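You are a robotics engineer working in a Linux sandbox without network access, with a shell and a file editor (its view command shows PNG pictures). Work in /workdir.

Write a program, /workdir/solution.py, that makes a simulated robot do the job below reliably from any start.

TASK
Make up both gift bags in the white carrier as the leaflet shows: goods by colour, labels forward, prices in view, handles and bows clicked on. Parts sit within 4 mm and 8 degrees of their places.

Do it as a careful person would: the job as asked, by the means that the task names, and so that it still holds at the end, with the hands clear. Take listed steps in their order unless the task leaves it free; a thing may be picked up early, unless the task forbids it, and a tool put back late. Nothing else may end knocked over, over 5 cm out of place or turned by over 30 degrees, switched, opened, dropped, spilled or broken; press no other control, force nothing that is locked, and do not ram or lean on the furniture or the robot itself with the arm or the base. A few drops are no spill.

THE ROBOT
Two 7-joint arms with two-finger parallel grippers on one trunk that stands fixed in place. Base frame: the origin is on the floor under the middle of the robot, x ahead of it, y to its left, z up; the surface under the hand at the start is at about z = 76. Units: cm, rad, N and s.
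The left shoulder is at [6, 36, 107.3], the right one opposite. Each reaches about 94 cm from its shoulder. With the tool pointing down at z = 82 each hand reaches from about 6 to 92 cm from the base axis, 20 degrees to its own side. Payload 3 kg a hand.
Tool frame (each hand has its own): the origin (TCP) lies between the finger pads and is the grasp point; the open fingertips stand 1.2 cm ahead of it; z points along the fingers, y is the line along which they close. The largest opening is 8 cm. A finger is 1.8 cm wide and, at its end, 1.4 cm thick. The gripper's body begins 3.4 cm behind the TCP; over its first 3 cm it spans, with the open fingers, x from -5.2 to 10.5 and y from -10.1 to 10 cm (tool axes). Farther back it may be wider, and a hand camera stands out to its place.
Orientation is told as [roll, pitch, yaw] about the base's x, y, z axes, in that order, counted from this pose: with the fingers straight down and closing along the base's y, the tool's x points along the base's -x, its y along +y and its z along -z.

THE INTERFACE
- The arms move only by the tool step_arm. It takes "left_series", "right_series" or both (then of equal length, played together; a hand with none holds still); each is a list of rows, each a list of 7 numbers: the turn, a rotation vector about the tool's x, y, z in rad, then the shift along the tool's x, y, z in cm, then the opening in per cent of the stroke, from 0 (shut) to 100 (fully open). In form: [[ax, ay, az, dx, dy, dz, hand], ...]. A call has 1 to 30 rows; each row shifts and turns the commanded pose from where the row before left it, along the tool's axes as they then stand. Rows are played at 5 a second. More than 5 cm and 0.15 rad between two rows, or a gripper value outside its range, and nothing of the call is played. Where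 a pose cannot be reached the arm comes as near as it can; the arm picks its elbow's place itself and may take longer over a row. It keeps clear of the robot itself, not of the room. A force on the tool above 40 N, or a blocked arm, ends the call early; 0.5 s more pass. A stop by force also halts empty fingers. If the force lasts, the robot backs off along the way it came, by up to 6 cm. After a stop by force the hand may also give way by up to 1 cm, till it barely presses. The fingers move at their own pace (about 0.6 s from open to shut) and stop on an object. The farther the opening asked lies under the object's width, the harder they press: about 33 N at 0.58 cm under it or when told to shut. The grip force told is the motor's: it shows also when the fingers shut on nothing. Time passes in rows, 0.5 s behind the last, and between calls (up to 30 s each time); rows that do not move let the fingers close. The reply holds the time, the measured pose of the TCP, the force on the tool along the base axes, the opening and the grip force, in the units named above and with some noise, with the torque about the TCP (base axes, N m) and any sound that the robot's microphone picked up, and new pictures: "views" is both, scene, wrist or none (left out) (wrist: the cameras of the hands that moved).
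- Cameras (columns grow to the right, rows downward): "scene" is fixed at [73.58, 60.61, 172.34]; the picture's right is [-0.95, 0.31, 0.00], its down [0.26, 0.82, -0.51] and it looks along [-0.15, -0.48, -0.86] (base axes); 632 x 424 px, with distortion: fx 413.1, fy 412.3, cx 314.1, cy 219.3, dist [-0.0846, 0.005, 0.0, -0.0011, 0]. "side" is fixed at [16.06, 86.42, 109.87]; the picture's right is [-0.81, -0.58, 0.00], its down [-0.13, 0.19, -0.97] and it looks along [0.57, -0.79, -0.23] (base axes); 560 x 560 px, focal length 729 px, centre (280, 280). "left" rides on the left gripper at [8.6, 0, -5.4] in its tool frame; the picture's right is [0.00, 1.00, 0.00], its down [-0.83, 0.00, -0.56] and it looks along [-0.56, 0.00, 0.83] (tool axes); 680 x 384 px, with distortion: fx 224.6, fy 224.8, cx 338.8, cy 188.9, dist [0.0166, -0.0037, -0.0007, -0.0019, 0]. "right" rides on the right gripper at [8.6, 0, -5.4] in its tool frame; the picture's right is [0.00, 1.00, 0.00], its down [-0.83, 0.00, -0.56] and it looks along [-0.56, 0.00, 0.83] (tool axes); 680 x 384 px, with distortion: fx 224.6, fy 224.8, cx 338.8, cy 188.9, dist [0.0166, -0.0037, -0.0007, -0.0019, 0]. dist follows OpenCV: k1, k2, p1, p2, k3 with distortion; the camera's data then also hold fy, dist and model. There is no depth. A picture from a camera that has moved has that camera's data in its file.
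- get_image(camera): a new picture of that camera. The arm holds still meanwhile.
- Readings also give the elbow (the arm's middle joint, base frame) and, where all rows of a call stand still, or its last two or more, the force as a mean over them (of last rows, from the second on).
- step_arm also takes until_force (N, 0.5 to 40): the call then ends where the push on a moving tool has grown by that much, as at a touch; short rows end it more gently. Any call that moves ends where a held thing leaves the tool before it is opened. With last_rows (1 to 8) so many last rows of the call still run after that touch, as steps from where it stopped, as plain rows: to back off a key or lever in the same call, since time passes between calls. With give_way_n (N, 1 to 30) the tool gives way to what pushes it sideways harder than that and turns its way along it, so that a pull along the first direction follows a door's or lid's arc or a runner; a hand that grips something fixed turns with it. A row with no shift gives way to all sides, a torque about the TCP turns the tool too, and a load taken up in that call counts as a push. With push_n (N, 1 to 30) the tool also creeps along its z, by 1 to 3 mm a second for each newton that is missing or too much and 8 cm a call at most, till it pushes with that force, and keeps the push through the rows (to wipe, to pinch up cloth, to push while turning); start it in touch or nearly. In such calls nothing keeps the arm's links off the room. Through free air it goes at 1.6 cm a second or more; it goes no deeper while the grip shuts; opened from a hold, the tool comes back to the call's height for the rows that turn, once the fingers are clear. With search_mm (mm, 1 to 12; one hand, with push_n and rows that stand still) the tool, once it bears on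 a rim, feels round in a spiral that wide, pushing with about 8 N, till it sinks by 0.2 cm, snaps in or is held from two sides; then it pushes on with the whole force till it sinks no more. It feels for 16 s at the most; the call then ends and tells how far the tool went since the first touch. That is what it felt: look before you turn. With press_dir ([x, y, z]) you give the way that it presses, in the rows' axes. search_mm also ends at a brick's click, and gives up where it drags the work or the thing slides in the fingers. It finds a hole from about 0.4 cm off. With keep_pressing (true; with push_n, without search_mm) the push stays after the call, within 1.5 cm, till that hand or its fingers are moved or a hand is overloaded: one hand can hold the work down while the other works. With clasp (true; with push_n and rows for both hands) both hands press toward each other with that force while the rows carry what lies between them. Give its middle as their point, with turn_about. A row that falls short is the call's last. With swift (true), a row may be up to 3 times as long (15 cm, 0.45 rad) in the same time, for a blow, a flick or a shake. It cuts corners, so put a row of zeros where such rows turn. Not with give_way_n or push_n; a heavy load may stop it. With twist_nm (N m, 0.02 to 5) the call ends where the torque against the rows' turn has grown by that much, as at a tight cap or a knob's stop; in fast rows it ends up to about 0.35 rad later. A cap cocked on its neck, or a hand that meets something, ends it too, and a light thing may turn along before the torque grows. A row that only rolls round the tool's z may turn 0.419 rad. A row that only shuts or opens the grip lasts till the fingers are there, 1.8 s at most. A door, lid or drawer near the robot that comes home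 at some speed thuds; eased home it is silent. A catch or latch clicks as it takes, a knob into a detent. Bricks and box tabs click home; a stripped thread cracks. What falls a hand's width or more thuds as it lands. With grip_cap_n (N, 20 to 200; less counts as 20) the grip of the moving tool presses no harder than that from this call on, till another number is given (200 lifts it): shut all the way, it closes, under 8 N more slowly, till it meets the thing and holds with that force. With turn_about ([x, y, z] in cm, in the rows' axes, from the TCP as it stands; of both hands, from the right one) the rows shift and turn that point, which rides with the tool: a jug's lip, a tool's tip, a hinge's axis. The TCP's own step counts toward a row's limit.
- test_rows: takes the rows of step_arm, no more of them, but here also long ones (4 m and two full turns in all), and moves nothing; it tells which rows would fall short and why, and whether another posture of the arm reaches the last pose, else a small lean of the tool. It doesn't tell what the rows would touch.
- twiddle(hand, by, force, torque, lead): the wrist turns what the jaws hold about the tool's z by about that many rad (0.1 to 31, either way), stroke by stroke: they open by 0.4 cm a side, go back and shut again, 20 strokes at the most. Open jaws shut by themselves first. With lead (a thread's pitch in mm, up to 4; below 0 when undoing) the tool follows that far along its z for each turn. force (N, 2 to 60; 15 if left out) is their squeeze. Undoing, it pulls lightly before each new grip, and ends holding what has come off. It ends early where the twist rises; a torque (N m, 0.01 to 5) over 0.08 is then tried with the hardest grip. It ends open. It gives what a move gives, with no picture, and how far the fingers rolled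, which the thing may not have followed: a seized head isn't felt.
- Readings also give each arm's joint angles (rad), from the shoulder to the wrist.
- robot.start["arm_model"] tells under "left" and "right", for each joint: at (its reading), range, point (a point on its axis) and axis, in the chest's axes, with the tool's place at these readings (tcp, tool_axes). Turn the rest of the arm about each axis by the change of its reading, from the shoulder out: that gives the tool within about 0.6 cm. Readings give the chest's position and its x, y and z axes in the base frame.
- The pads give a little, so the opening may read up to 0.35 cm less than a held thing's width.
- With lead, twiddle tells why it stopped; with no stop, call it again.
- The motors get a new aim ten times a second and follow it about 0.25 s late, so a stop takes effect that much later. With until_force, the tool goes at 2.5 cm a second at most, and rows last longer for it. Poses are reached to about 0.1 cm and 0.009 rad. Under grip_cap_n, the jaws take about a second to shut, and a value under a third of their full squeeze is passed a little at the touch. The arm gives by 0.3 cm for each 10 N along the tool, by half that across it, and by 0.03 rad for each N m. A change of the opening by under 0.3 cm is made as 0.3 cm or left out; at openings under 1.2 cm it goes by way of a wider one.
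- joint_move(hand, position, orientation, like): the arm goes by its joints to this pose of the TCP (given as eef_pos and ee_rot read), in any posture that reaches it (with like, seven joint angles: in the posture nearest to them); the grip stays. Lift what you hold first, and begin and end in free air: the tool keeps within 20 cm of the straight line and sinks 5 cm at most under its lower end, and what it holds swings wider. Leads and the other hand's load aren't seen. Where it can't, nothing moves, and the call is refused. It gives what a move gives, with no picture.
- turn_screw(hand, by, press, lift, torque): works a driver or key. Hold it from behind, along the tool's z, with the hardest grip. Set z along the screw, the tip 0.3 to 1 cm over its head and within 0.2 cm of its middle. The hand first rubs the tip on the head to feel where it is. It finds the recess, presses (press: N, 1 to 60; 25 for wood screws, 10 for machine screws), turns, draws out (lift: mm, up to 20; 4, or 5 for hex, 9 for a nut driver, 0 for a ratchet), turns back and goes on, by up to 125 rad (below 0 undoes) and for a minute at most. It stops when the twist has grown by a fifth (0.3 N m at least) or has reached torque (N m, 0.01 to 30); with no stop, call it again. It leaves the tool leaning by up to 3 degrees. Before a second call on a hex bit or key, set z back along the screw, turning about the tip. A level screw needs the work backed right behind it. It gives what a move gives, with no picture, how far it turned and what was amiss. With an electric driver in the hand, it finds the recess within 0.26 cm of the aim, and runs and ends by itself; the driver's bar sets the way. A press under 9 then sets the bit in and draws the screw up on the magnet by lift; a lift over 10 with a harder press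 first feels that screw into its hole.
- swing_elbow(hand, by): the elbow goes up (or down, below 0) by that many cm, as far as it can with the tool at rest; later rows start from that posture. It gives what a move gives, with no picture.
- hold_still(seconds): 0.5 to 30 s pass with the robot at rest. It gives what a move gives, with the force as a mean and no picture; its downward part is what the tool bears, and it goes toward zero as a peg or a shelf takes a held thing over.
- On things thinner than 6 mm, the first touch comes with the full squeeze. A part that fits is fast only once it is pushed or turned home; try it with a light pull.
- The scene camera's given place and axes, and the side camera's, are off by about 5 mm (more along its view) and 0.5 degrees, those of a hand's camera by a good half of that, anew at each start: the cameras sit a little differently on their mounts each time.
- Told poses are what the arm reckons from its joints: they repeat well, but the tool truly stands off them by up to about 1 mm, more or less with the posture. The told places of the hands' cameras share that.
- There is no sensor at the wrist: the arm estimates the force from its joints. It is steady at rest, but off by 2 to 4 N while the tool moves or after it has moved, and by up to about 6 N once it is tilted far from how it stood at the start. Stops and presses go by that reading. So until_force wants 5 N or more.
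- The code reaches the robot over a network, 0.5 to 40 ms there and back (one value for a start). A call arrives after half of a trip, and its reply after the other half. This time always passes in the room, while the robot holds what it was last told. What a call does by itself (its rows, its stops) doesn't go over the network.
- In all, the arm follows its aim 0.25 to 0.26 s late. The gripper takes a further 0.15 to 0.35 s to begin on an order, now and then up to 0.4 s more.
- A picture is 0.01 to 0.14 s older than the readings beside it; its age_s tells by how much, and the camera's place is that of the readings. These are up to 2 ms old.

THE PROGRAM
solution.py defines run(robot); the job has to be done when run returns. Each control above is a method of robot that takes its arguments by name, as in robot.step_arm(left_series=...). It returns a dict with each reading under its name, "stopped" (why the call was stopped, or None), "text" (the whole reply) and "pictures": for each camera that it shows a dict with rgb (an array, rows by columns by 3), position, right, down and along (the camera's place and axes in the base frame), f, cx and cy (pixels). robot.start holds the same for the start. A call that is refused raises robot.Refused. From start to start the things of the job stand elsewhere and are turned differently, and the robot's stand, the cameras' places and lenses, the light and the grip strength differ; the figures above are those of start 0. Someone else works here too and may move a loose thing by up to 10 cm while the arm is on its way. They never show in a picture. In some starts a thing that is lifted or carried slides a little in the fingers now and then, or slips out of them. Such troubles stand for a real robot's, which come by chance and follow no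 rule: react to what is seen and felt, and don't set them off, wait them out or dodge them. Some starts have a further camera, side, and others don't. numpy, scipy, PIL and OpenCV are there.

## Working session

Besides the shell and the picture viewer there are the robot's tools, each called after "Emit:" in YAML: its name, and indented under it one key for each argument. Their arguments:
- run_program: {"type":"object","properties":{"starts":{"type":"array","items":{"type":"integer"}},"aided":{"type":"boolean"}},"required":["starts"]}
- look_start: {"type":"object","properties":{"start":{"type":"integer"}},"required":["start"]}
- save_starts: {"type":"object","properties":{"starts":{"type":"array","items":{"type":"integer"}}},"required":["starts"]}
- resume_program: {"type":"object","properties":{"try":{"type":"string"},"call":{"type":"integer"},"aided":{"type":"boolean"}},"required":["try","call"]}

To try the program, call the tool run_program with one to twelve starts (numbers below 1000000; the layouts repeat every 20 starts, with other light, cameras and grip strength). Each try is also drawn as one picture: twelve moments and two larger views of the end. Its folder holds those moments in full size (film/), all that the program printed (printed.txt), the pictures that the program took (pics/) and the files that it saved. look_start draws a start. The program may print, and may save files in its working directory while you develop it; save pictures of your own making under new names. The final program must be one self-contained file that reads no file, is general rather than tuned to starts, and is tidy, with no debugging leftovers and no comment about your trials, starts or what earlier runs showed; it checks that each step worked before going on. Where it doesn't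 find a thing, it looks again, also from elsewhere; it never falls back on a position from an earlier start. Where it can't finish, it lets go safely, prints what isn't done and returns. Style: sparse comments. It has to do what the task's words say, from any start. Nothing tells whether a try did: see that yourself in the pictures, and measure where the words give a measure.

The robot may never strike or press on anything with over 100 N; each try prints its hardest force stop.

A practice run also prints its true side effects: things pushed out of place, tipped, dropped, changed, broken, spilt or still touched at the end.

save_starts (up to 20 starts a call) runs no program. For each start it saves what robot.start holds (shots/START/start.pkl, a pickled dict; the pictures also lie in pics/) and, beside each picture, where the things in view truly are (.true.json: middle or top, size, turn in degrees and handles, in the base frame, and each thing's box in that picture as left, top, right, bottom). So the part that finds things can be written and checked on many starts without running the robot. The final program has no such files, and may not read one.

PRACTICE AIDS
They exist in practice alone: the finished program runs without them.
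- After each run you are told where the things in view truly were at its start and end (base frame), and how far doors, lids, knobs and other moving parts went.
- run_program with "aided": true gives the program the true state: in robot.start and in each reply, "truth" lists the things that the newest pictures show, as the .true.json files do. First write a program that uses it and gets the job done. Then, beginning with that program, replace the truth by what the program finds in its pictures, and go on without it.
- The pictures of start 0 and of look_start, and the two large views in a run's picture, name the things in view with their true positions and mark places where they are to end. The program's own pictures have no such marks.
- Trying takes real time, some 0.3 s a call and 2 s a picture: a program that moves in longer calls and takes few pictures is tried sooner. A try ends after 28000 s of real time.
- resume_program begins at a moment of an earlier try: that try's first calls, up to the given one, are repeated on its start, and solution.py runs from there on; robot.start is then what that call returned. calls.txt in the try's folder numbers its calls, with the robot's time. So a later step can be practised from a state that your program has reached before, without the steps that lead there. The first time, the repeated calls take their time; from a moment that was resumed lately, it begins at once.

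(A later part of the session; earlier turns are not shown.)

```bash
cd /workdir && sed -n 1,66p src/d_sight.py; cat runs/037_start219/pics/481_left.json; sed -n '/^def find(/,/^def colours_shown/p' src/f_find.py; cat src/j_track.py
```

```text
# ---------------------------------------------------------------- pictures

def ramp(x, low, high):
    return np.clip((x - low) / (high - low), 0, 1)


def tint(rgb, colour):
    """How surely white-balanced pixels have this colour, from 0 to 1."""
    r, g, b = np.moveaxis(np.log(np.maximum(rgb, 0) + 0.03), -1, 0)
    if colour == "purple":
        return ramp(b - g, 0.08, 0.3) * ramp(b - r, -0.15, 0.0)
    return ramp(r - b, 0.55, 1.0) * ramp(g - b, 0.05, 0.2) * ramp(r - g, 0.2, 0.35)


def sample(image, pixels):
    flat = pixels.reshape(-1, pixels.shape[-2], 2).astype(np.float32)
    values = cv2.remap(image, flat, None, cv2.INTER_LINEAR, borderMode=cv2.BORDER_REPLICATE)
    return values.reshape(pixels.shape[:-1] + image.shape[2:])


class Lens:
    """What is learnt about one hand camera: how it truly sits, and what white looks like to it."""

    def __init__(self):
        self.fix, self.white = np.eye(4), np.array([200, 180, 160], np.float32)


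class View:
    """An undistorted picture, with the bodies (shape, frame) of the robot that stood in the way."""

    def __init__(self, picture, lens, screens):
        self.K = np.array([[picture["f"], 0, picture["cx"]], [0, picture.get("fy", picture["f"]), picture["cy"]], [0, 0, 1]])
        self.size = np.array(picture["rgb"].shape[1::-1])
        maps = cv2.initUndistortRectifyMap(self.K, np.array(picture.get("dist", np.zeros(5))), None, self.K,
                                           tuple(self.size), cv2.CV_32FC1)
        self.raw = cv2.remap(picture["rgb"], *maps, cv2.INTER_CUBIC, borderMode=cv2.BORDER_REPLICATE)
        U, _, V = np.linalg.svd(np.array([picture["right"], picture["down"], picture["along"]]).T)
        self.told, self.lens, self.screens = frame(picture["position"], U @ V), lens, screens

    @property
    def pose(self):
        return self.told @ self.lens.fix

    @property
    def rgb(self):
        return self.raw / self.lens.white

    @property
    def pale(self):
        return np.minimum.reduce(cv2.split(self.rgb))

    def project(self, points):
        local = apply(inv(self.pose), points)
        return local[..., :2] / np.maximum(local[..., 2:], 1e-3) * np.diag(self.K)[:2] + self.K[:2, 2]

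    def rays(self, pixels):
        return unit(np.concatenate([(pixels - self.K[:2, 2]) / np.diag(self.K)[:2], np.ones_like(pixels[..., :1])], -1))

    def shows(self, points, bodies=(), grow=0.15):
        pixels = self.project(points)
        shown = ((pixels > 4) & (pixels < self.size - (5, 26))).all(1)
        for shape, T in (*self.screens, *bodies):
            if shown.any():
                shown[shown] = ~shape.hides(T, self.pose[:3, 3], points[shown], grow)
{"position": [77.2, 13.18, 105.2], "right": [1.0, -0.0051, 0.0058], "down": [-0.0077, -0.7872, 0.6167], "along": [0.0014, -0.6167, -0.7873], "f": 224.6, "cx": 338.8, "cy": 188.9, "fy": 224.8, "dist": [0.0166, -0.0037, -0.0007, -0.0019, 0], "model": "radial", "age_s": 0.039}def find(thing, views, others, margin=0.0, fallen=False):
    """Searches the whole table for a thing; tells whether it was found."""
    belief = find_tinted(thing, views, others, fallen) if thing.colour else find_printed(thing, views, others)
    if belief is None or belief.score < SURE[thing.kind] + margin or belief.support < 40:
        return False
    thing.put(belief.pose)
    thing.adrift = False
    if thing.kind == "mist" and not standing(thing.pose):
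        thing.put(thing.pose @ turn(EZ, heading(thing.pose[2, :2]) - 90))
        thing.faced = False
    elif thing.kind in ("gel", "mist", "pouf"):
        orient(thing, views, others)
        thing.put(refined(thing, thing.pose, views, others, spread_for(thing, thing.pose), 6).pose)
    if standing(thing.pose) and thing.pose[0, 1] * {"handle": 1, "mist": -(not thing.faced)}.get(thing.kind, 0) < 0:
        thing.put(thing.pose @ turn(EZ, 180))
    return True


def find_stand(kind, held, slots, views, others):
    """The board that things stand in, from where they are and where its slots lie."""
    stand = Thing(kind)
    poses = [upright(*t.pose[:2, 3], TABLE, heading(t.pose[:3, 0])) @ inv(slot) for t in held for slot in slots]
    best = max((refined(stand, T, views, others, (1, 1, 0.1, 0.3, 0.3, 4), 12) for T in poses), key=lambda b: b.score, default=None)
    stand.pose = best.pose if best and best.score > 0.5 else None
    return stand


def colours_shown(leaflet, views):


# ---------------------------------------------------------------- keeping track of things

# How far (cm, degrees) a thing may be off, along and about the table's axes, or the tool's if it is held.
RESTING, LYING, SHIFTED = (0.25, 0.25, 0.1, 0.3, 0.3, 1.5), (0.25, 0.25, 0.2, 2, 2, 2), (1, 1, 0.05, 0.3, 0.3, 6)
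GRIPPED, SLIPPED, RELEASED = (0.2, 0.1, 0.2, 1.2, 2, 2), (1, 0.2, 1, 3, 15, 6), (0.2, 0.2, 0.15, 2, 2, 2.5)
GLANCED, SPONGY = (0.12, 0.12, 0.05, 0.2, 0.2, 0.4), (0.3, 0.3, 0.3, 3, 3, 3)
# The outline of a held pouf tells less about how it is turned than the fingers do.
ROUNDED, SLID = (0.2, 0.1, 0.2, 0.8, 0.8, 1.2), (1, 0.2, 1, 0.8, 0.8, 1.2)
# The least share of its edges that pictures bear out for a thing that is where it is thought to be.
SEEN = {"leaflet": 0.3, "carrier": 0.62, "tote": 0.42, "flag": 0.5, "pouf": 0.5, "gel": 0.33, "mist": 0.38,
        "handle": 0.42, "bow": 0.3}


def levelled(pose):
    return upright(*pose[:3, 3], heading(pose[:3, 0]))


def slips(part):
    """Poses that a part may have slid or swung to between the fingers: the likely ones, and the others."""
    tool = part.holder.pose
    sag = unit(tool[2, :3] * (-1, 0, -1))
    likely, others = ([frame(far * sag) @ turn(EY, side * angle) for far in (0, 1, 2) for angle in angles for side in (1, -1)]
                      for angles in ((14, 32), (48, 64, 80)))
    likely += [frame(sag), frame(2 * sag), turn(EX, 16), turn(EX, -16)]
    others += [turn(EX, a) @ turn(EY, b) for a in (-32, -16, 16, 32) for b in (-32, -14, 14, 32)]
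    return [[tool @ move @ part.holder.grip for move in moves] for moves in (likely, others)]


def track(thing, views, others, spread=None):
    """The belief that a thing has stayed put, unless a wider search explains the views clearly better."""
    held = thing.holder is not None
    anchor = thing.holder.pose if held else frame(thing.middle)
    if spread is None and held:
        spread = {"bow": SPONGY, "pouf": ROUNDED}.get(thing.kind, GRIPPED)
    elif spread is None:
        spread = RESTING if spread_for(thing, thing.pose) is UPRIGHT else LYING

    def trial(spread, start, reach):
        belief = Belief(thing, anchor, spread, start)
        fit([belief], views, others, reach)
        return belief

    if spread is GLANCED:
        return trial(spread, thing.pose, 8)
    wide, ample = (SLID, 0.5) if thing.kind == "pouf" else (SLIPPED, max(0.48, SEEN.get(thing.kind, 0) + 0.12))
    stayed, rivals = trial(spread, thing.pose, 8), [trial(wide if held else SHIFTED, thing.pose, 20)]
    for poses, enough in zip(slips(thing), (ample, SEEN[thing.kind])) if held else ():
        if max(b.score for b in (stayed, *rivals)) < enough:
            rivals += [trial(SLIPPED, T, 14) for T in poses]
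    if thing.kind == "pouf" and thing.host and stayed.score < SEEN["pouf"]:
        rivals += [trial(TUMBLED, thing.pose @ shift(0, 0, 1.5) @ turn(EX, -a) @ shift(0, 0, -1.5), 14) for a in (20, 35)]
    best = max(rivals, key=lambda b: b.score)
    return trial(spread, best.pose, 8) if best.score > stayed.score + 0.08 and best.support > stayed.support else stayed


def measure(things, views, others, spreads=None):
    """Updates things that the same views show, above all with respect to each other; returns those that are missed."""
    beliefs = []
    for thing, spread in zip(things, spreads or [None] * len(things)):
        beliefs.append(track(thing, views, others + [t for t in things if t is not thing], spread))
    if len(beliefs) > 1:
        fit(beliefs, views, others, 5, 0.1)
    missed = []
    for belief in beliefs[::-1]:
        thing = belief.thing
        held, crowded = (0.55, 0.75) if thing.kind == "tote" else (0.85, 1)
        thing.clarity = belief.score / SEEN[thing.kind] / (held if thing.holder else crowded if len(thing.guests) > 1 else 1)
        if thing.clarity >= 1:
            thing.put(belief.pose)
        if thing.clarity < 1 and belief.support > 20 * belief.score or belief.support < 5:
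            missed.append(thing)
    return missed[::-1]


def sharpen(bow, handle, views, others):
    """Sets a held bow by its clip alone, since the ribbon is too vague to aim by."""
    solids = bow.shape.solids
    clip = Thing("bow", bow.colour, bow.pose, Shape(solids[:3] + [Solid(s.corners, BULK) for s in solids[3:]]))
    beliefs = [Belief(clip, bow.pose @ shift(0, 0, 1), (0.25, 0.25, 0.25, 0.7, 0.7, 0.7), bow.pose @ shift(0, y, 0))
               for y in (0, -0.3, 0.3)]
    for belief in beliefs:
        fit([belief], views, others + [handle], 8)
    best = max(beliefs, key=lambda b: b.score)
    if best.score > 0.45:
        bow.put(best.pose)


def offset(part, goal):
    """How far (cm, degrees) a part's middle is from where it would be at the goal."""
    middle = frame(SHAPES[part.kind].middle)
    return apart(part.pose @ middle, goal @ middle)


def within(part, goal, far, wide):
    return np.less(offset(part, goal), (far, wide)).all()


def family(thing):
    return [thing] + [member for guest in thing.guests for member in family(guest)]


def audit(rig, views, wanted):
    """Checks on all that lies about, and searches for what has gone; tells whether the wanted thing is accounted for."""
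    stands, moves, found = [t for t in rig.known() if t.kind in ("tray", "board")], [np.eye(4)], True
    for thing in rig.known(*stands):
        if thing is wanted or not (thing.holder or thing.host):
            before, others = thing.pose, rig.known(*family(thing))
            shown = best_views(thing, before, views)
            missed = thing.adrift or (measure([thing], shown, others) if shown else thing is wanted)
            if missed and not find(thing, views, others, fallen=True) and thing is wanted:
                found = bool(shown) and not thing.adrift and thing.clarity > 0.7
            if not within(thing, before, 2, 180):
                thing.lodge(None)
                moves.append(levelled(thing.pose) @ inv(levelled(before)))
    for stand in stands:
        poses = [upright(*T[:2, 3], TABLE, heading(T[:3, 0])) for T in np.array(moves) @ stand.pose]
        stand.pose = max((refined(stand, T, views, rig.known(stand), SHIFTED) for T in poses), key=lambda b: b.score).pose
    return found
```

```bash
cd /workdir && wc -l src/*.py && cat build.sh && cat src/k_work.py
```

```text
   144 src/a_geom.py
   200 src/b_shapes.py
    67 src/b_templates.py
   159 src/c_parts.py
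   172 src/d_sight.py
    12 src/e1.py
    24 src/e2.py
    39 src/e3.py
    41 src/e4.py
    71 src/e5.py
     7 src/e6.py
    52 src/e_calib.py
   260 src/f_find.py
   311 src/g_motion.py
   341 src/h_plan.py
   130 src/i_look.py
   120 src/j_track.py
   362 src/k_work.py
    67 src/m_main.py
    21 src/x_adopt.py
   111 src/x_dev.py
    17 src/x_drop.py
    92 src/x_explore.py
    24 src/x_shed.py
    19 src/x_stop.py
    42 src/xlib.py
  2905 total
#!/bin/bash
# build.sh -> final solution.py ; build.sh dev [FILE...] -> with dev helpers ; build.sh resume RUNDIR CALL [FILE...]
cd /workdir
if [ "$1" = dev ]; then shift; cat src/[a-m]_*.py src/x_dev.py "$@" > solution.py
elif [ "$1" = resume ]; then (cat src/[a-m]_*.py src/x_dev.py; echo "RESUME=('/workdir/runs/$2',$3)"; shift 3; cat /dev/null "$@") > solution.py
else cat src/[a-m]_*.py > solution.py; fi
python -c "import ast;ast.parse(open('/workdir/solution.py').read())" && wc -l solution.py


# ---------------------------------------------------------------- handling the parts

# How high above its seat a part meets the rim that it has to pass.
ENTRY = {"tote": 1.45, "flag": 2.5, "pouf": 2.5, "gel": 9.05, "mist": 9.05, "handle": 2.55, "bow": 1.2}
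CLICKING = ("handle", "bow")
SETBACKS = 4


class Astray(Trouble):
    """A thing is not where it was thought to be."""

    def __init__(self, thing, what):
        super().__init__(f"the {thing.name} {what}")
        self.thing = thing


def grips(arm, grasp):
    least = 0.3 if grasp.use == SHIFTS else 0.45 * grasp.width - 0.03
    return least < arm.width < grasp.width + 0.8


def sidesteps(kind):
    """The small changes of place to try in turn for a part that sticks; the first and the last are none."""
    along, across = ([frame(s * 0.17 * axis) for s in (1, -1)] for axis in (EX, EY))
    about = [turn(EZ, s * (1.3 if kind in ("tote", "handle") else 4)) for s in (1, -1)]
    return [np.eye(4), *across, *(about if kind == "bow" else along), *(across if kind == "bow" else about), np.eye(4)]


class Job:
    def __init__(self, rig):
        self.rig, self.shunned, self.redone, self.trusted, self.inspected = rig, [], [], None, None

    def measure(self, views, *things, spreads=None):
        return measure(things, views, self.rig.known(*things), spreads)

    def expect(self, views, *things, spreads=None):
        """Measures things that must be there. One that was just found anew, or shows dimly in a hand, is trusted once."""
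        trusted, self.trusted = self.trusted, None
        for thing in self.measure(views, *things, spreads=spreads):
            if thing is not trusted:
                self.trusted = thing if thing.holder and thing.clarity > 0.75 else None
                raise Astray(thing, "is not where it was")

    def look(self, thing, points, count, distance, views=()):
        """More pictures of a thing, by the nearer free hand if it can take them."""
        rig, found = self.rig, []
        for arm in sorted(rig.arms, key=lambda arm: -arm.side * thing.middle[1]):
            if len(found) < max(2, count - 1) and not arm.load:
                if not arm.other.load:
                    rig.clear(arm)
                found += glances(rig, arm, points, [thing], count - len(found), distance, from_above, [*views, *found])
        return [*views, *found]

    def seek(self, thing):
        """Looks for a thing round where it was last; if it has gone from there, all over the table."""
        rig, line = self.rig, [thing]
        if thing.pose is None:
            found = find(thing, circuit(rig, 2), rig.known(), fallen=True)
        else:
            while line[0].host:
                line.insert(0, line[0].host)
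            rig.withdraw()
            with rig.wary([lathe([(13, 0), (13, thing.shape.high[2])], BULK, 12)], shift(*thing.middle[:2], TABLE)):
                before, views = line[0].pose, self.look(line[0], ring(*thing.middle[:2], TABLE + 4, 7, 12), 5, 26)
            found = not any(t.adrift or self.measure(views, t) for t in line) and within(line[0], before, 1.5, 180)
            found = found or audit(rig, views + circuit(rig), thing)
            if thing.host and not within(thing, thing.host.pose @ thing.seat, 0.8, 8):
                thing.placed = False
        if not found:
            thing.lodge(None)
            thing.pose, thing.adrift = None, False
            raise Trouble(f"the {thing.name} was not found")
        self.trusted = thing

    def inspect(self, part):
        """Finds a part's pose anew from close by, for those that can lie in ways that look alike from afar."""
        before, views = part.pose, self.look(part, dots(part), 5, 2.4 * part.shape.radius)
        others = self.rig.known(part)
        lead = refined(part, before, views, others, spread_for(part, before)).score - SURE[part.kind] - 0.05
        if not find(part, views, others, max(lead, 0)) or not within(part, before, 4, 181):
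            part.put(before)
            self.expect(views, part)
        self.inspected = part.pose

    def take(self, arm, part, grasp):
        """Shuts the hand on a part that it stands off from."""
        rig, goal = self.rig, part.pose @ grasp.frame
        for away, speed, force in ((STANDOFF - 1.5, 6, None), (1.5, 2.5, 7), (0, 1.5, 6)):
            # The force reading is rough, so a touch counts only if it comes twice.
            target = goal @ shift(0, 0, -away)
            if all(apart(arm.pose, target)[0] > 0.4 and rig.creep(arm, target, speed, until_force=force) for _ in range(2)):
                break
        if apart(arm.pose, goal)[0] < 0.4:
            rig.set_jaws(arm, 0)
            if grips(arm, grasp):
                part.lodge(None)
                arm.load, arm.grasp, part.holder = part, grasp, arm
                part.put(part.pose)
                part.squash(arm.width / grasp.width)
                return
        self.shunned.append((arm, grasp))
        rig.set_jaws(arm, grasp.opening)
        rig.slide(arm, goal @ shift(0, 0, -STANDOFF), 6)
        raise Astray(part, "could not be taken")

    def let_go(self, arm):
        arm.disown()
        self.rig.set_jaws(arm, arm.grasp.opening)
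        self.rig.slide(arm, arm.aim @ shift(0, 0, -STANDOFF), 6)

    def still_held(self, arm):
        part = arm.load
        if part and not grips(arm, arm.grasp):
            part.adrift = True
            self.let_go(arm)
            raise Astray(part, "slipped out of the hand")

    def stand_off(self, arm, part, grasp):
        arm.opening = grasp.opening
        if not self.rig.reach(arm, part.pose @ grasp.frame @ shift(0, 0, -STANDOFF)):
            self.shunned.append((arm, grasp))
            raise Trouble(f"no free way for the {arm.name} hand")

    def fetch(self, part, step):
        rig, arm, lift = self.rig, step.arm, lift_of(part)
        rig.clear(arm)
        self.stand_off(arm, part, step.grasp)
        self.expect([rig.shoot(arm)], part, spreads=[GLANCED])
        part.origin = part.pose
        self.take(arm, part, step.grasp)
        rig.must(rig.slide(arm, moved(arm.aim, (0, 0, lift)), 5))
        self.still_held(arm)

    def drag(self, part, step):
        rig, arm, touch = self.rig, step.arm, part.pose @ step.grasp.frame
        rig.clear(arm)
        self.stand_off(arm, part, step.grasp)
        any(rig.creep(arm, moved(touch, (0, 0, height)), speed, until_force=force)
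            for height, speed, force in ((2, 4, None), (-0.8, 1.5, 6)))
        rig.slide(arm, moved(arm.aim, (step.pose - part.pose)[:3, 3]), 2.5, until_force=20, push_n=9,
                  press_dir=(-arm.aim[2, :3]).tolist())
        rig.slide(arm, moved(arm.aim, (0, 0, 4)), 4, still=2)
        arm.aim, part.pose, part.adrift = arm.pose, step.pose, True
        self.seek(part)

    def carry(self, part, pose):
        arm = part.holder
        self.rig.clear(arm)
        self.rig.must(not self.rig.reach(arm, pose @ inv(arm.grip)) and f"no free way for the {part.name}")
        self.still_held(arm)

    def watch(self, part, host=None, drop=0):
        """Measures a held part by pictures from both hands; tells whether it is held much as was thought."""
        rig, arm, before = self.rig, part.holder, part.pose
        things, count, wish = [part, host] if host else [part], 2, from_aside
        points = np.vstack([dots(part)] + [dots(t, t.shape.high[2] - 3) for t in things[1:]])
        subjects, aiming = things, host and part.kind == "bow"
        if aiming:
            points, subjects, count = apply(part.pose, ring(0, 0, 0.6, 1.2, 16)), [host], 3
            wish = lambda ways: 2 * from_aside(ways) + 1.5 * (ways @ host.pose[:3, 1]) ** 2
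        elif part.kind in BOTTLES:
            wish = lambda ways: from_aside(ways) + 1.2 * ways @ part.pose[:3, 1]
        sweep = [Thing("hand", None, moved(arm.pose, (0, 0, -f * drop)), PALM) for f in (0.5, 1)]
        views = [rig.shoot(arm)]
        views += glances(rig, arm.other, points, subjects, count, 17, wish, views, sweep)
        self.still_held(arm)
        if not part.faced:
            self.measure(views, part)
            orient(part, views, rig.known(part))
        self.expect(views, *things)
        if aiming:
            sharpen(part, host, views, rig.known(*things))
        return within(part, before, 1.5, 10)

    def rest(self, part, pose, careful=True):
        rig, arm, lift = self.rig, part.holder, LIFT[part.kind]
        self.carry(part, moved(pose, (0, 0, lift)))
        careful = careful and standing(pose)
        if careful and not self.watch(part, drop=lift):
            return
        any(rig.creep(arm, moved(pose, (0, 0, height)) @ inv(arm.grip), speed, until_force=6)
            for height, speed in ((lift - 0.5, 2.5), (1, 2.5), (-1, 1)))
        self.let_go(arm)
        part.put(moved(pose, (part.pose - pose)[:3, 3] * (1, 1, 0)))
        if careful:
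            self.expect([rig.shoot(a) for a in rig.arms], part)

    def hand_over(self, part, step):
        rig, giver, taker = self.rig, part.holder, part.holder.other
        self.carry(part, step.pose)
        if self.watch(part) and passable(giver.grasp._replace(frame=inv(giver.grip)), step.taken, step.slack):
            self.stand_off(taker, part, step.taken)
            self.still_held(giver)
            self.expect([rig.shoot(a) for a in rig.arms], part, spreads=[GLANCED])
            self.take(taker, part, step.taken)
            self.let_go(giver)
            self.still_held(taker)

    def lower(self, part, goal):
        """Lets a part down over the goal till it touches; returns how high above the goal that is."""
        rig, arm, entry = self.rig, part.holder, ENTRY[part.kind]
        height = lambda: part.pose[2, 3] - goal[2, 3]
        for level, speed in ((height(), 2.5), (entry + 1.2, 2.5), (entry + 0.3, 1.5), (entry - 0.8, 1), (0.7, 2.5), (-1, 1)):
            for _ in range(4):
                stop = level < height() + 0.3 and rig.creep(arm, moved(goal, (0, 0, level)) @ inv(arm.grip), speed, until_force=6)
                if not rig.fell_short(stop):
                    break
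            if stop:
                break
        self.still_held(arm)
        return height()

    def press(self, part, clicks):
        """Presses a part home, harder each time; tells whether it has clicked or else withstands a light pull."""
        rig, arm = self.rig, part.holder
        for force in (13, 21, 31):
            if rig.clicks == clicks:
                rig.slide(arm, moved(arm.aim, (0, 0, -0.4 - force / 12)), 0.8, until_force=force)
        if rig.clicks > clicks:
            return True
        home, loads = arm.pose, []
        for height in (0.1, 1):
            rig.slide(arm, moved(home, (0, 0, height)), 1, still=3)
            loads.append(arm.force[2])
        rig.slide(arm, home, 1, until_force=12)
        return loads[1] < min(loads[0], 0) - 3.5

    def insert(self, part, goal):
        """Lets a lined-up part down into its seat, and presses it home if it is to click; tells whether it went."""
        rig, arm, clicks, least = self.rig, part.holder, self.rig.clicks, np.inf
        for sidestep in sidesteps(part.kind):
            if np.isfinite(least):
                rig.must(rig.slide(arm, moved(arm.aim, (0, 0, 0.8)), 2.5))
            height = self.lower(part, goal @ sidestep)
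            if height < 0.45 or rig.clicks > clicks:
                break
            if height < least - 0.12:
                least, goal = height, goal @ sidestep
        if part.kind in CLICKING:
            return rig.clicks > clicks or -0.7 < height < 0.95 and self.press(part, clicks)
        return -0.7 < height < 0.45

    def seat(self, part, host, seat):
        rig, arm, hover, before = self.rig, part.holder, HOVER[part.kind], host.pose
        self.carry(part, moved(host.pose @ seat, (0, 0, hover)))
        steady = self.watch(part, host, hover)
        host.put(levelled(host.pose))
        if not within(host, before, 0.7, 5):
            host.put(before)
            raise Astray(host, "has moved")
        if steady and not part.faced:
            part.put(part.pose @ turn(EZ, 120 if part.kind == "mist" else 180))
        elif steady:
            goal = host.pose @ seat
            rig.must(rig.creep(arm, moved(goal, (0, 0, hover)) @ inv(arm.grip)))
            if not self.insert(part, goal):
                rig.slide(arm, moved(arm.aim, (0, 0, hover - part.pose[2, 3] + goal[2, 3])), 4)
                raise Trouble(f"the {part.name} did not go in")
            self.let_go(arm)
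            if not self.verify(part, host, seat, part.kind in CLICKING):
                raise Astray(part, "is not in its seat")

    def dropped_in(self, part, host, seat, clicked):
        """Looks whether a part that slipped out over its seat has dropped into it."""
        goal = host.pose @ seat
        if np.linalg.norm((part.pose - goal)[:2, 3]) > 1.5:
            return False
        part.put(goal)
        if part.kind in BOTTLES:
            orient(part, self.look(part, dots(part), 4, 20), self.rig.known(part))
        part.adrift = not self.verify(part, host, seat, clicked)
        if part.adrift or part.kind in CLICKING and not clicked:
            part.lodge(*(None, None) if part.adrift else (host, seat))
        return not part.adrift

    def verify(self, part, host, seat, fast):
        """Tells whether a part is in its seat. If it isn't fast there, and sits askew, it is to be set anew, twice at most."""
        part.lodge(host, seat)
        views, left, stood = [self.rig.shoot(a) for a in self.rig.arms], part.pose, host.pose
        for closer in (False, True):
            if closer:
                host.put(stood)
                part.put(left)
                views = self.look(part, dots(part, part.shape.middle[2]), 3, 17, views)
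            lost = part in self.measure(views, part, host, spreads=(RELEASED, None))
            host.put(levelled(host.pose))
            part.placed = fast or not lost and within(part, host.pose @ seat, 0.3 if part.kind == "pouf" else 0.7, 6)
            part.askew = not part.placed
            if part.placed:
                return True
        part.placed = self.redone.count(part) > 1 and not lost
        self.redone.append(part)
        return not lost

    def jolted(self, bottle):
        """Looks at the loose goods next to a bottle that has toppled; tells whether any have to be set anew."""
        near = [t for t in self.rig.known() if t.placed and t.kind in ("flag", "pouf")
                and np.linalg.norm((t.middle - bottle.middle)[:2]) < 20]
        for part in near:
            part.adrift = not self.verify(part, part.host, part.seat, False)
        return not all(part.placed for part in near)

    def advance(self, part, host, seat):
        """Plans a part's way anew, and does the first step of it."""
        vague = part.kind == "bow" or not part.faced or not standing(part.pose)
        if vague and not (part.holder or part.host) and part.pose is not self.inspected:
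            self.inspect(part)
        step = plan(self.rig, part, host and host.pose @ seat, self.shunned)
        if step is None:
            raise Astray(part, "cannot be handled as it is")
        if step.action == "drag":
            self.drag(part, step)
        elif not part.holder:
            self.fetch(part, step)
        elif step.action == "rest":
            self.rest(part, step.pose)
        elif step.action == "pass":
            self.hand_over(part, step)
        else:
            self.seat(part, host, seat)

    def install(self, part, host=None, seat=None):
        """Works a part into its seat or, with no host, onto its foot."""
        self.shunned, astray, setbacks, clicks = [], part if part.pose is None or part.adrift else None, 0, self.rig.clicks
        for _ in range(25):
            try:
                if part.holder and setbacks:
                    self.rig.play(part.holder, [], 3)
                    self.still_held(part.holder)
                if astray is part and host and part.adrift and self.dropped_in(part, host, seat, self.rig.clicks > clicks):
                    astray = None
                if astray and not astray.holder:
                    fell = astray.adrift and astray.kind in BOTTLES
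                    self.seek(astray)
                    if fell and not standing(astray.pose) and self.jolted(astray):
                        break
                astray = None
                if part.placed if host else not part.holder and standing(part.pose):
                    return
                if host and host.kind != "carrier" and not host.placed:
                    break
                self.advance(part, host, seat)
            except Trouble as trouble:
                print(trouble)
                astray, setbacks = getattr(trouble, "thing", None), setbacks + 1
                if part.pose is None or host and host.pose is None or setbacks > SETBACKS:
                    break
        if part.holder:
            self.put_down(part)

    def put_down(self, part):
        """Frees the hand: at a bare place, or where the part came from, or else on whatever lies below."""
        rig, arm, step = self.rig, part.holder, plan(self.rig, part, None)
        with suppress(Trouble):
            self.rest(part, step.pose if step else part.origin, careful=False)
        if arm.load:
            for _ in range(2):
                rig.slide(arm, moved(arm.aim, (0, 0, TABLE - dots(part)[:, 2].min() - 1)), 2.5, until_force=6)
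            self.let_go(arm)
        part.adrift = True
```

```bash
cd /workdir && cat src/g_motion.py
```

```text
# ---------------------------------------------------------------- moving the arms

class Trouble(Exception):
    """A step did not go as meant."""


class Arm:
    def __init__(self, name):
        self.name, self.side, self.lens = name, 1 if name == "left" else -1, Lens()
        self.home = upright(40, 44 * self.side, 112, 0) @ DOWN
        self.opening = 8.0
        self.aim = self.pose = self.joints = self.width = self.force = self.other = None
        self.load = self.grip = self.grasp = None

    def disown(self):
        if self.load.holder is self:
            self.load.squash(1)
            self.load.holder = None
        self.load = None

    def bodies(self):
        return [(fingers(round(self.width, 1)), self.pose), (PALM, self.pose)]


def links(hand, q):
    """Tool frames, and the centres of balls that fill the arm behind the hand."""
    T, points, axes = chain(hand, q)
    elbow, wrist, across = points[:, 3], points[:, 5], axes[:, 5]
    balls = [wrist + t * (elbow - wrist) + s * 6 * (1 - t) * across for t in (0, 0.2, 0.4) for s in (-1, 0, 1)]
    balls += [wrist + t * (elbow - wrist) for t in (0.6, 0.8, 1)] + [(wrist + T[:, :3, 3] - 20.7 * T[:, :3, 2]) / 2]
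    return T, np.stack(balls, 1)


def bulk_of(hand, q):
    """Centres of balls that fill a whole arm, down to its foot."""
    shoulder, elbow = chain(hand, q[None])[1][0, [0, 3]]
    foot = shoulder + (2, -2 * np.sign(shoulder[1]), -32)
    return np.vstack([links(hand, q[None])[1][0], np.linspace(shoulder, elbow, 5)[1:-1], np.linspace(foot, foot + 32 * EZ, 6)])


def strain(q):
    """How awkward postures are: near a joint's end, or with the forearm rolled far."""
    near = np.clip(0.5 - np.minimum(q - JOINT_LOW, JOINT_HIGH - q), 0, None)
    return 10 * (near ** 2).sum(-1) + 0.25 * q[..., 4] ** 2 + 0.3 * q[..., 2] ** 2


class Space:
    """All that one arm has to keep clear of, as points."""
    BALL = 6.5

    def __init__(self, things, arm, other=None):
        """The other arm is given as its tool frame, posture and opening."""
        self.arm, clouds = arm, [apply(t.pose, t.shape.skin) for t in things]
        self.balls = None
        if other:
            clouds += [apply(other[0], shape.skin) for shape in (PALM, fingers(round(other[2], 1)))]
            self.balls = bulk_of(arm.other.name, other[1])
        self.points = np.vstack(clouds)
        self.tree = cKDTree(self.points)

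    def near(self, T, shape):
        return self.points[self.tree.query_ball_point(apply(T, shape.middle), shape.radius + 2, return_sorted=False)]

    def room(self, T, shape):
        """The clearance of a body, up to 3 cm."""
        room = min(shape.clearance(T, self.near(T, shape)), apply(T, shape.corners)[:, 2].min() - TABLE)
        if self.balls is not None:
            room = min(room, shape.clearance(T, self.balls, self.BALL + 4) - self.BALL - 1)
        return room

    def least(self, shape, frames, need):
        """What a body has to spare, beyond the clearance needed, at the tightest of these frames; else zero."""
        spare = np.inf
        for T in frames:
            spare = min(spare, self.room(T, shape) - need)
            if spare <= 0:
                return 0
        return spare

    def ball_room(self, balls):
        room = np.minimum(self.tree.query(balls, distance_upper_bound=self.BALL + 5)[0], balls[..., 2] - TABLE)
        if self.balls is not None:
            room = np.minimum(room, np.linalg.norm(balls[..., None, :] - self.balls, axis=-1).min(-1) - self.BALL - 2)
        return room - self.BALL

    def arm_room(self, q):
        return self.ball_room(links(self.arm.name, q)[1]).min(1)

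    def hand_room(self, T, opening, load=None, sag=0):
        """The clearance of the hand and its load (shape, grip), also if that should slide down by the sag."""
        room = min(self.room(T, PALM), self.room(T, fingers(round(opening, 1))))
        if load:
            room = min(room, self.room(T @ load[1], load[0]))
        if load and sag > 1:
            room = min(room, self.room(shift(0, 0, -sag) @ T @ load[1], load[0]) + 1)
        return room


def pace(frames):
    """The running count of rows that a chain of frames needs."""
    far = np.linalg.norm(np.diff(frames[:, :3, 3], axis=0), axis=1) / 4.0
    wide = np.linalg.norm(rotvec(frames[:-1, :3, :3].transpose(0, 2, 1) @ frames[1:, :3, :3]), axis=1) / 0.125
    return np.r_[0, np.cumsum(np.maximum(far, wide) + 1e-6)]


def eased(rows):
    """Fractions of the way for a move of so many rows, with a gentle start and end."""
    steps = np.ones(int(rows) + 2)
    steps[[0, -1]] = 0.5
    return np.cumsum(steps) / steps.sum()


def between(A, B, fractions):
    turning = rotvec(inv(A) @ B)
    return [frame(A[:3, 3] + f * (B[:3, 3] - A[:3, 3]), A[:3, :3] @ spin(f * turning)) for f in fractions]


def route(arm, goal, posture, space, brink):
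    """Tool frames to the goal along straight legs in joint space that touch nothing, or None."""
    load, opening = arm.load and (arm.load.shape, arm.grip), max(arm.opening, arm.width)
    ends, stances = np.array([arm.aim, goal]), np.array([arm.joints, posture])
    rooms = np.minimum([space.hand_room(T, opening, load) for T in ends], space.arm_room(stances))
    if rooms[1] < -0.3:
        return None
    rooms = np.minimum(rooms, [space.hand_room(T, opening, load) for T in chain(arm.name, stances)[0]])

    def free(q, margin, sag):
        """Whether the postures of a leg keep the margin; less is asked on the first and last bit of the whole way."""
        frames = chain(arm.name, q)[0]
        places, corners = frames[:, None, :3, 3], frames[[0, -1], :3, 3]
        along = np.linalg.norm(corners - ends[:, :3, 3], axis=1) + np.linalg.norm(places - corners, axis=2)
        need = (np.minimum(rooms, margin / 2) - 0.15 + margin / 10 * along).min(1).clip(None, margin)
        sags = np.linalg.norm((places - ends[:, :3, 3])[..., :2], axis=2).min(1).clip(0, sag)
        return (space.arm_room(q) >= need).all() and all(
            space.hand_room(frames[i], opening, load, sags[i]) >= need[i] for i in np.argsort(np.arange(len(q)) % 4))

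    def leg(a, b, margin, sag):
        fine = np.linspace(0, 1, 40)
        rows = pace(chain(arm.name, a + fine[:, None] * (b - a))[0])
        along = lambda fractions: a + np.interp(fractions * rows[-1], rows, fine)[:, None] * (b - a)
        if free(along(np.linspace(0, 1, int(2 * rows[-1]) + 3)), margin, sag):
            return list(chain(arm.name, along(eased(rows[-1] * 2 / margin)))[0])

    def search(lifts, *spare):
        """The shortest way by postures near the two ends; a load is kept over the table where that can be done."""
        stops = [postures(arm.name, [arm.home])[0][0]]
        for T, q in zip(ends, stances):
            frames = np.array([moved(T, by) for by in (*lifts, -9 * T[:3, 2], -5 * T[:3, 2])])
            stops += list(solve_arm(arm.name, frames, np.tile(q, (len(frames), 1)), 15)[0])
        stops, legs = np.array([*stances, *(q for q in stops if free(q[None], *spare))]), {}
        lengths = np.linalg.norm((stops[:, None] - stops) * (2.5, 2.5, 1, 2, 0.7, 1, 0.7), axis=2) + 0.05
        lengths += bool(load) * np.clip(brink + 4 - chain(arm.name, stops)[0][:, 0, 3], 0, 5)
        for _ in range(400):
            before, way = dijkstra(lengths, indices=0, return_predecessors=True)[1], [1]
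            while way[0] > 0:
                way.insert(0, before[way[0]])
            if way[0] < 0:
                break
            pairs = list(zip(way, way[1:]))
            for i, j in pairs[:1] + pairs[:0:-1]:
                legs[i, j] = legs.get((i, j)) or leg(stops[i], stops[j], *spare)
                if not legs[i, j]:
                    lengths[i, j] = lengths[j, i] = np.inf
                    break
            else:
                return [T for pair in pairs for T in legs[pair]][:-1] + [goal]

    usual = [(0, 0, 6), (0, 0, 14), (-10, 0, 5), (-12, 0, 14), (-22, 8 * arm.side, 22), (0, 0, 19), (0, 0, 24)]
    wider = usual + list(itertools.product((-12, -5, 0), (-8, 0, 8), (3, 10)))
    tries = [(usual, 2.0, 3)] + [(wider, 1.2, 3)] * bool(load) + [(wider, 1.2, 0)]
    return next(filter(None, (search(*terms) for terms in tries)), None)


class Rig:
    """The two arms, their cameras, and the things known to be about them."""
    SHORT = "the pose was not reached"

    def __init__(self, robot):
        self.robot, self.things, self.fences, self.overview, self.clicks = robot, [], [], [], 0
        self.brink = 0.0
        self.left, self.right = self.arms = [Arm(h) for h in HANDS]
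        self.left.other, self.right.other = self.right, self.left
        self.read(robot.start)
        for arm in self.arms:
            arm.aim = arm.pose

    def read(self, reply):
        self.reply = reply
        self.clicks += sum(line.count("click") + line.count("snap") for line in reply["text"].splitlines() if "heard" in line)
        for arm in self.arms:
            R = Rotation.from_euler("xyz", reply[arm.name + "_ee_rot"]).as_matrix() @ DOWN[:3, :3]
            arm.pose, arm.joints = frame(reply[arm.name + "_eef_pos"], R), np.array(reply[arm.name + "_joint angles"])
            arm.width, arm.force = reply[arm.name + "_grip_width"], np.array(reply[arm.name + "_ft_force"])
            if arm.load:
                arm.load.pose = arm.pose @ arm.grip

    def call(self, control, **arguments):
        try:
            self.read(getattr(self.robot, control)(**{k: v for k, v in arguments.items() if v is not None}))
        except self.robot.Refused as refusal:
            raise Trouble(f"the robot refused a move: {refusal}") from None

    def known(self, *but):
        return [t for t in self.things if t.pose is not None and t not in but]

    def space(self, arm, *but, alone=False, also=()):
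        other = None if alone else (arm.other.pose, arm.other.joints, arm.other.width)
        return Space([*self.known(arm.load, *but), *self.fences, *also], arm, other)

    @contextmanager
    def wary(self, solids, pose=np.eye(4)):
        """Keeps the arms out of a space in which anything may stand."""
        self.fences.append(Thing("unknown", None, pose, Shape(solids, step=2.5)))
        try:
            yield
        finally:
            self.fences.pop()

    def play(self, arm, path, still=0, **options):
        """Leads the tool through these frames; returns why it stopped early, or None."""
        frames = [arm.aim]
        for T in path:
            count = int(np.divide(apart(frames[-1], T), (4.8, 8.3)).max()) + 1
            frames += between(frames[-1], T, np.arange(1, count + 1) / count)
        frames += frames[-1:] * still
        rows = [[*rotvec(D), *D[:3, 3], arm.opening / 0.08] for D in (inv(A) @ B for A, B in zip(frames, frames[1:]))]
        for i in range(0, len(rows), 30):
            self.call("step_arm", **{arm.name + "_series": np.array(rows[i:i + 30]).tolist()}, **options)
            arm.aim = frames[min(i + 30, len(rows))]
            far, wide = apart(arm.pose, arm.aim)
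            if self.reply["stopped"] or far > 1.5 or wide > 5:
                arm.aim = arm.pose
                return self.reply["stopped"] or self.SHORT
        return None

    def slide(self, arm, goal, speed=10.0, **options):
        """A straight move at so many cm a second."""
        far, wide = apart(arm.aim, goal)
        return self.play(arm, between(arm.aim, goal, eased(max(5 * far / speed, wide / 6))), **options)

    def creep(self, arm, goal, speed=4.0, **options):
        """A straight move that makes up for how far the tool now stands from its aim."""
        return self.slide(arm, goal @ inv(arm.pose) @ arm.aim, speed, **options)

    def fell_short(self, stop):
        """Whether a move ended for want of reach, and not at a touch."""
        return bool(stop) and "reach" in stop

    def must(self, stop):
        if stop:
            raise Trouble(stop)

    def reach(self, arm, goal, posture=None, still=2):
        """Moves round all that is known, if there is a way; tells whether there was."""
        if np.less(apart(arm.aim, goal), (0.01, 0.1)).all():
            return True
        if np.less(apart(arm.aim, goal), (0.6, 3)).all():
            return not self.slide(arm, goal, 3)
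        if posture is None:
            posture = next((q[0] for q, ok in (postures(arm.name, [goal], m) for m in (0.08, 0.02)) if ok[0]), None)
        for again in (False, True):
            path = posture is not None and route(arm, goal, posture, self.space(arm), self.brink)
            if not path:
                return False
            stop = self.play(arm, path, still)
            if not stop or again or not self.fell_short(stop):
                break
            with suppress(Trouble):
                self.call("swing_elbow", hand=arm.name, by=20)
        self.must(not self.fell_short(stop) and stop)
        return not stop

    def park(self, arm):
        if not self.reach(arm, arm.home, still=0):
            return False
        easy = postures(arm.name, [arm.home])[0][0]
        for share in (1, 0.5, 1):
            if np.abs(arm.joints - easy).max() > 0.7 and not arm.load:
                like = arm.joints + share * (easy - arm.joints)
                with suppress(Trouble):
                    self.call("joint_move", hand=arm.name, position=arm.home[:3, 3].tolist(), orientation=[0, 0, 0],
                              like=like.tolist())
                    arm.aim = arm.pose
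        return True

    def clear(self, arm):
        """Sends the other hand home; this one goes first if it is in the way."""
        return self.park(arm.other) or self.park(arm) and self.park(arm.other)

    def withdraw(self):
        """Sends the empty hands home, in whichever order works."""
        for arm in self.arms * 2:
            if not arm.load:
                self.park(arm)

    def set_jaws(self, arm, opening, **options):
        arm.opening = float(np.clip(opening, 0, 8))
        return self.play(arm, [], 2, **options)

    def shoot(self, arm):
        picture = self.robot.get_image(camera=arm.name)["pictures"][arm.name]
        return View(picture, arm.lens, arm.bodies()[:1] + arm.other.bodies())


def facing(eye, target, roll=0.0, raised=0.0):
    """The tool frame whose camera looks from the eye to the target, seen so many degrees clear of the fingers."""
    along = unit(np.subtract(target, eye))
    right = unit(np.cross(EZ, along))
    return frame(eye, np.array([right, np.cross(along, right), along]).T) @ turn(EZ, roll) @ turn(EX, -raised) @ inv(CAMERA)
```

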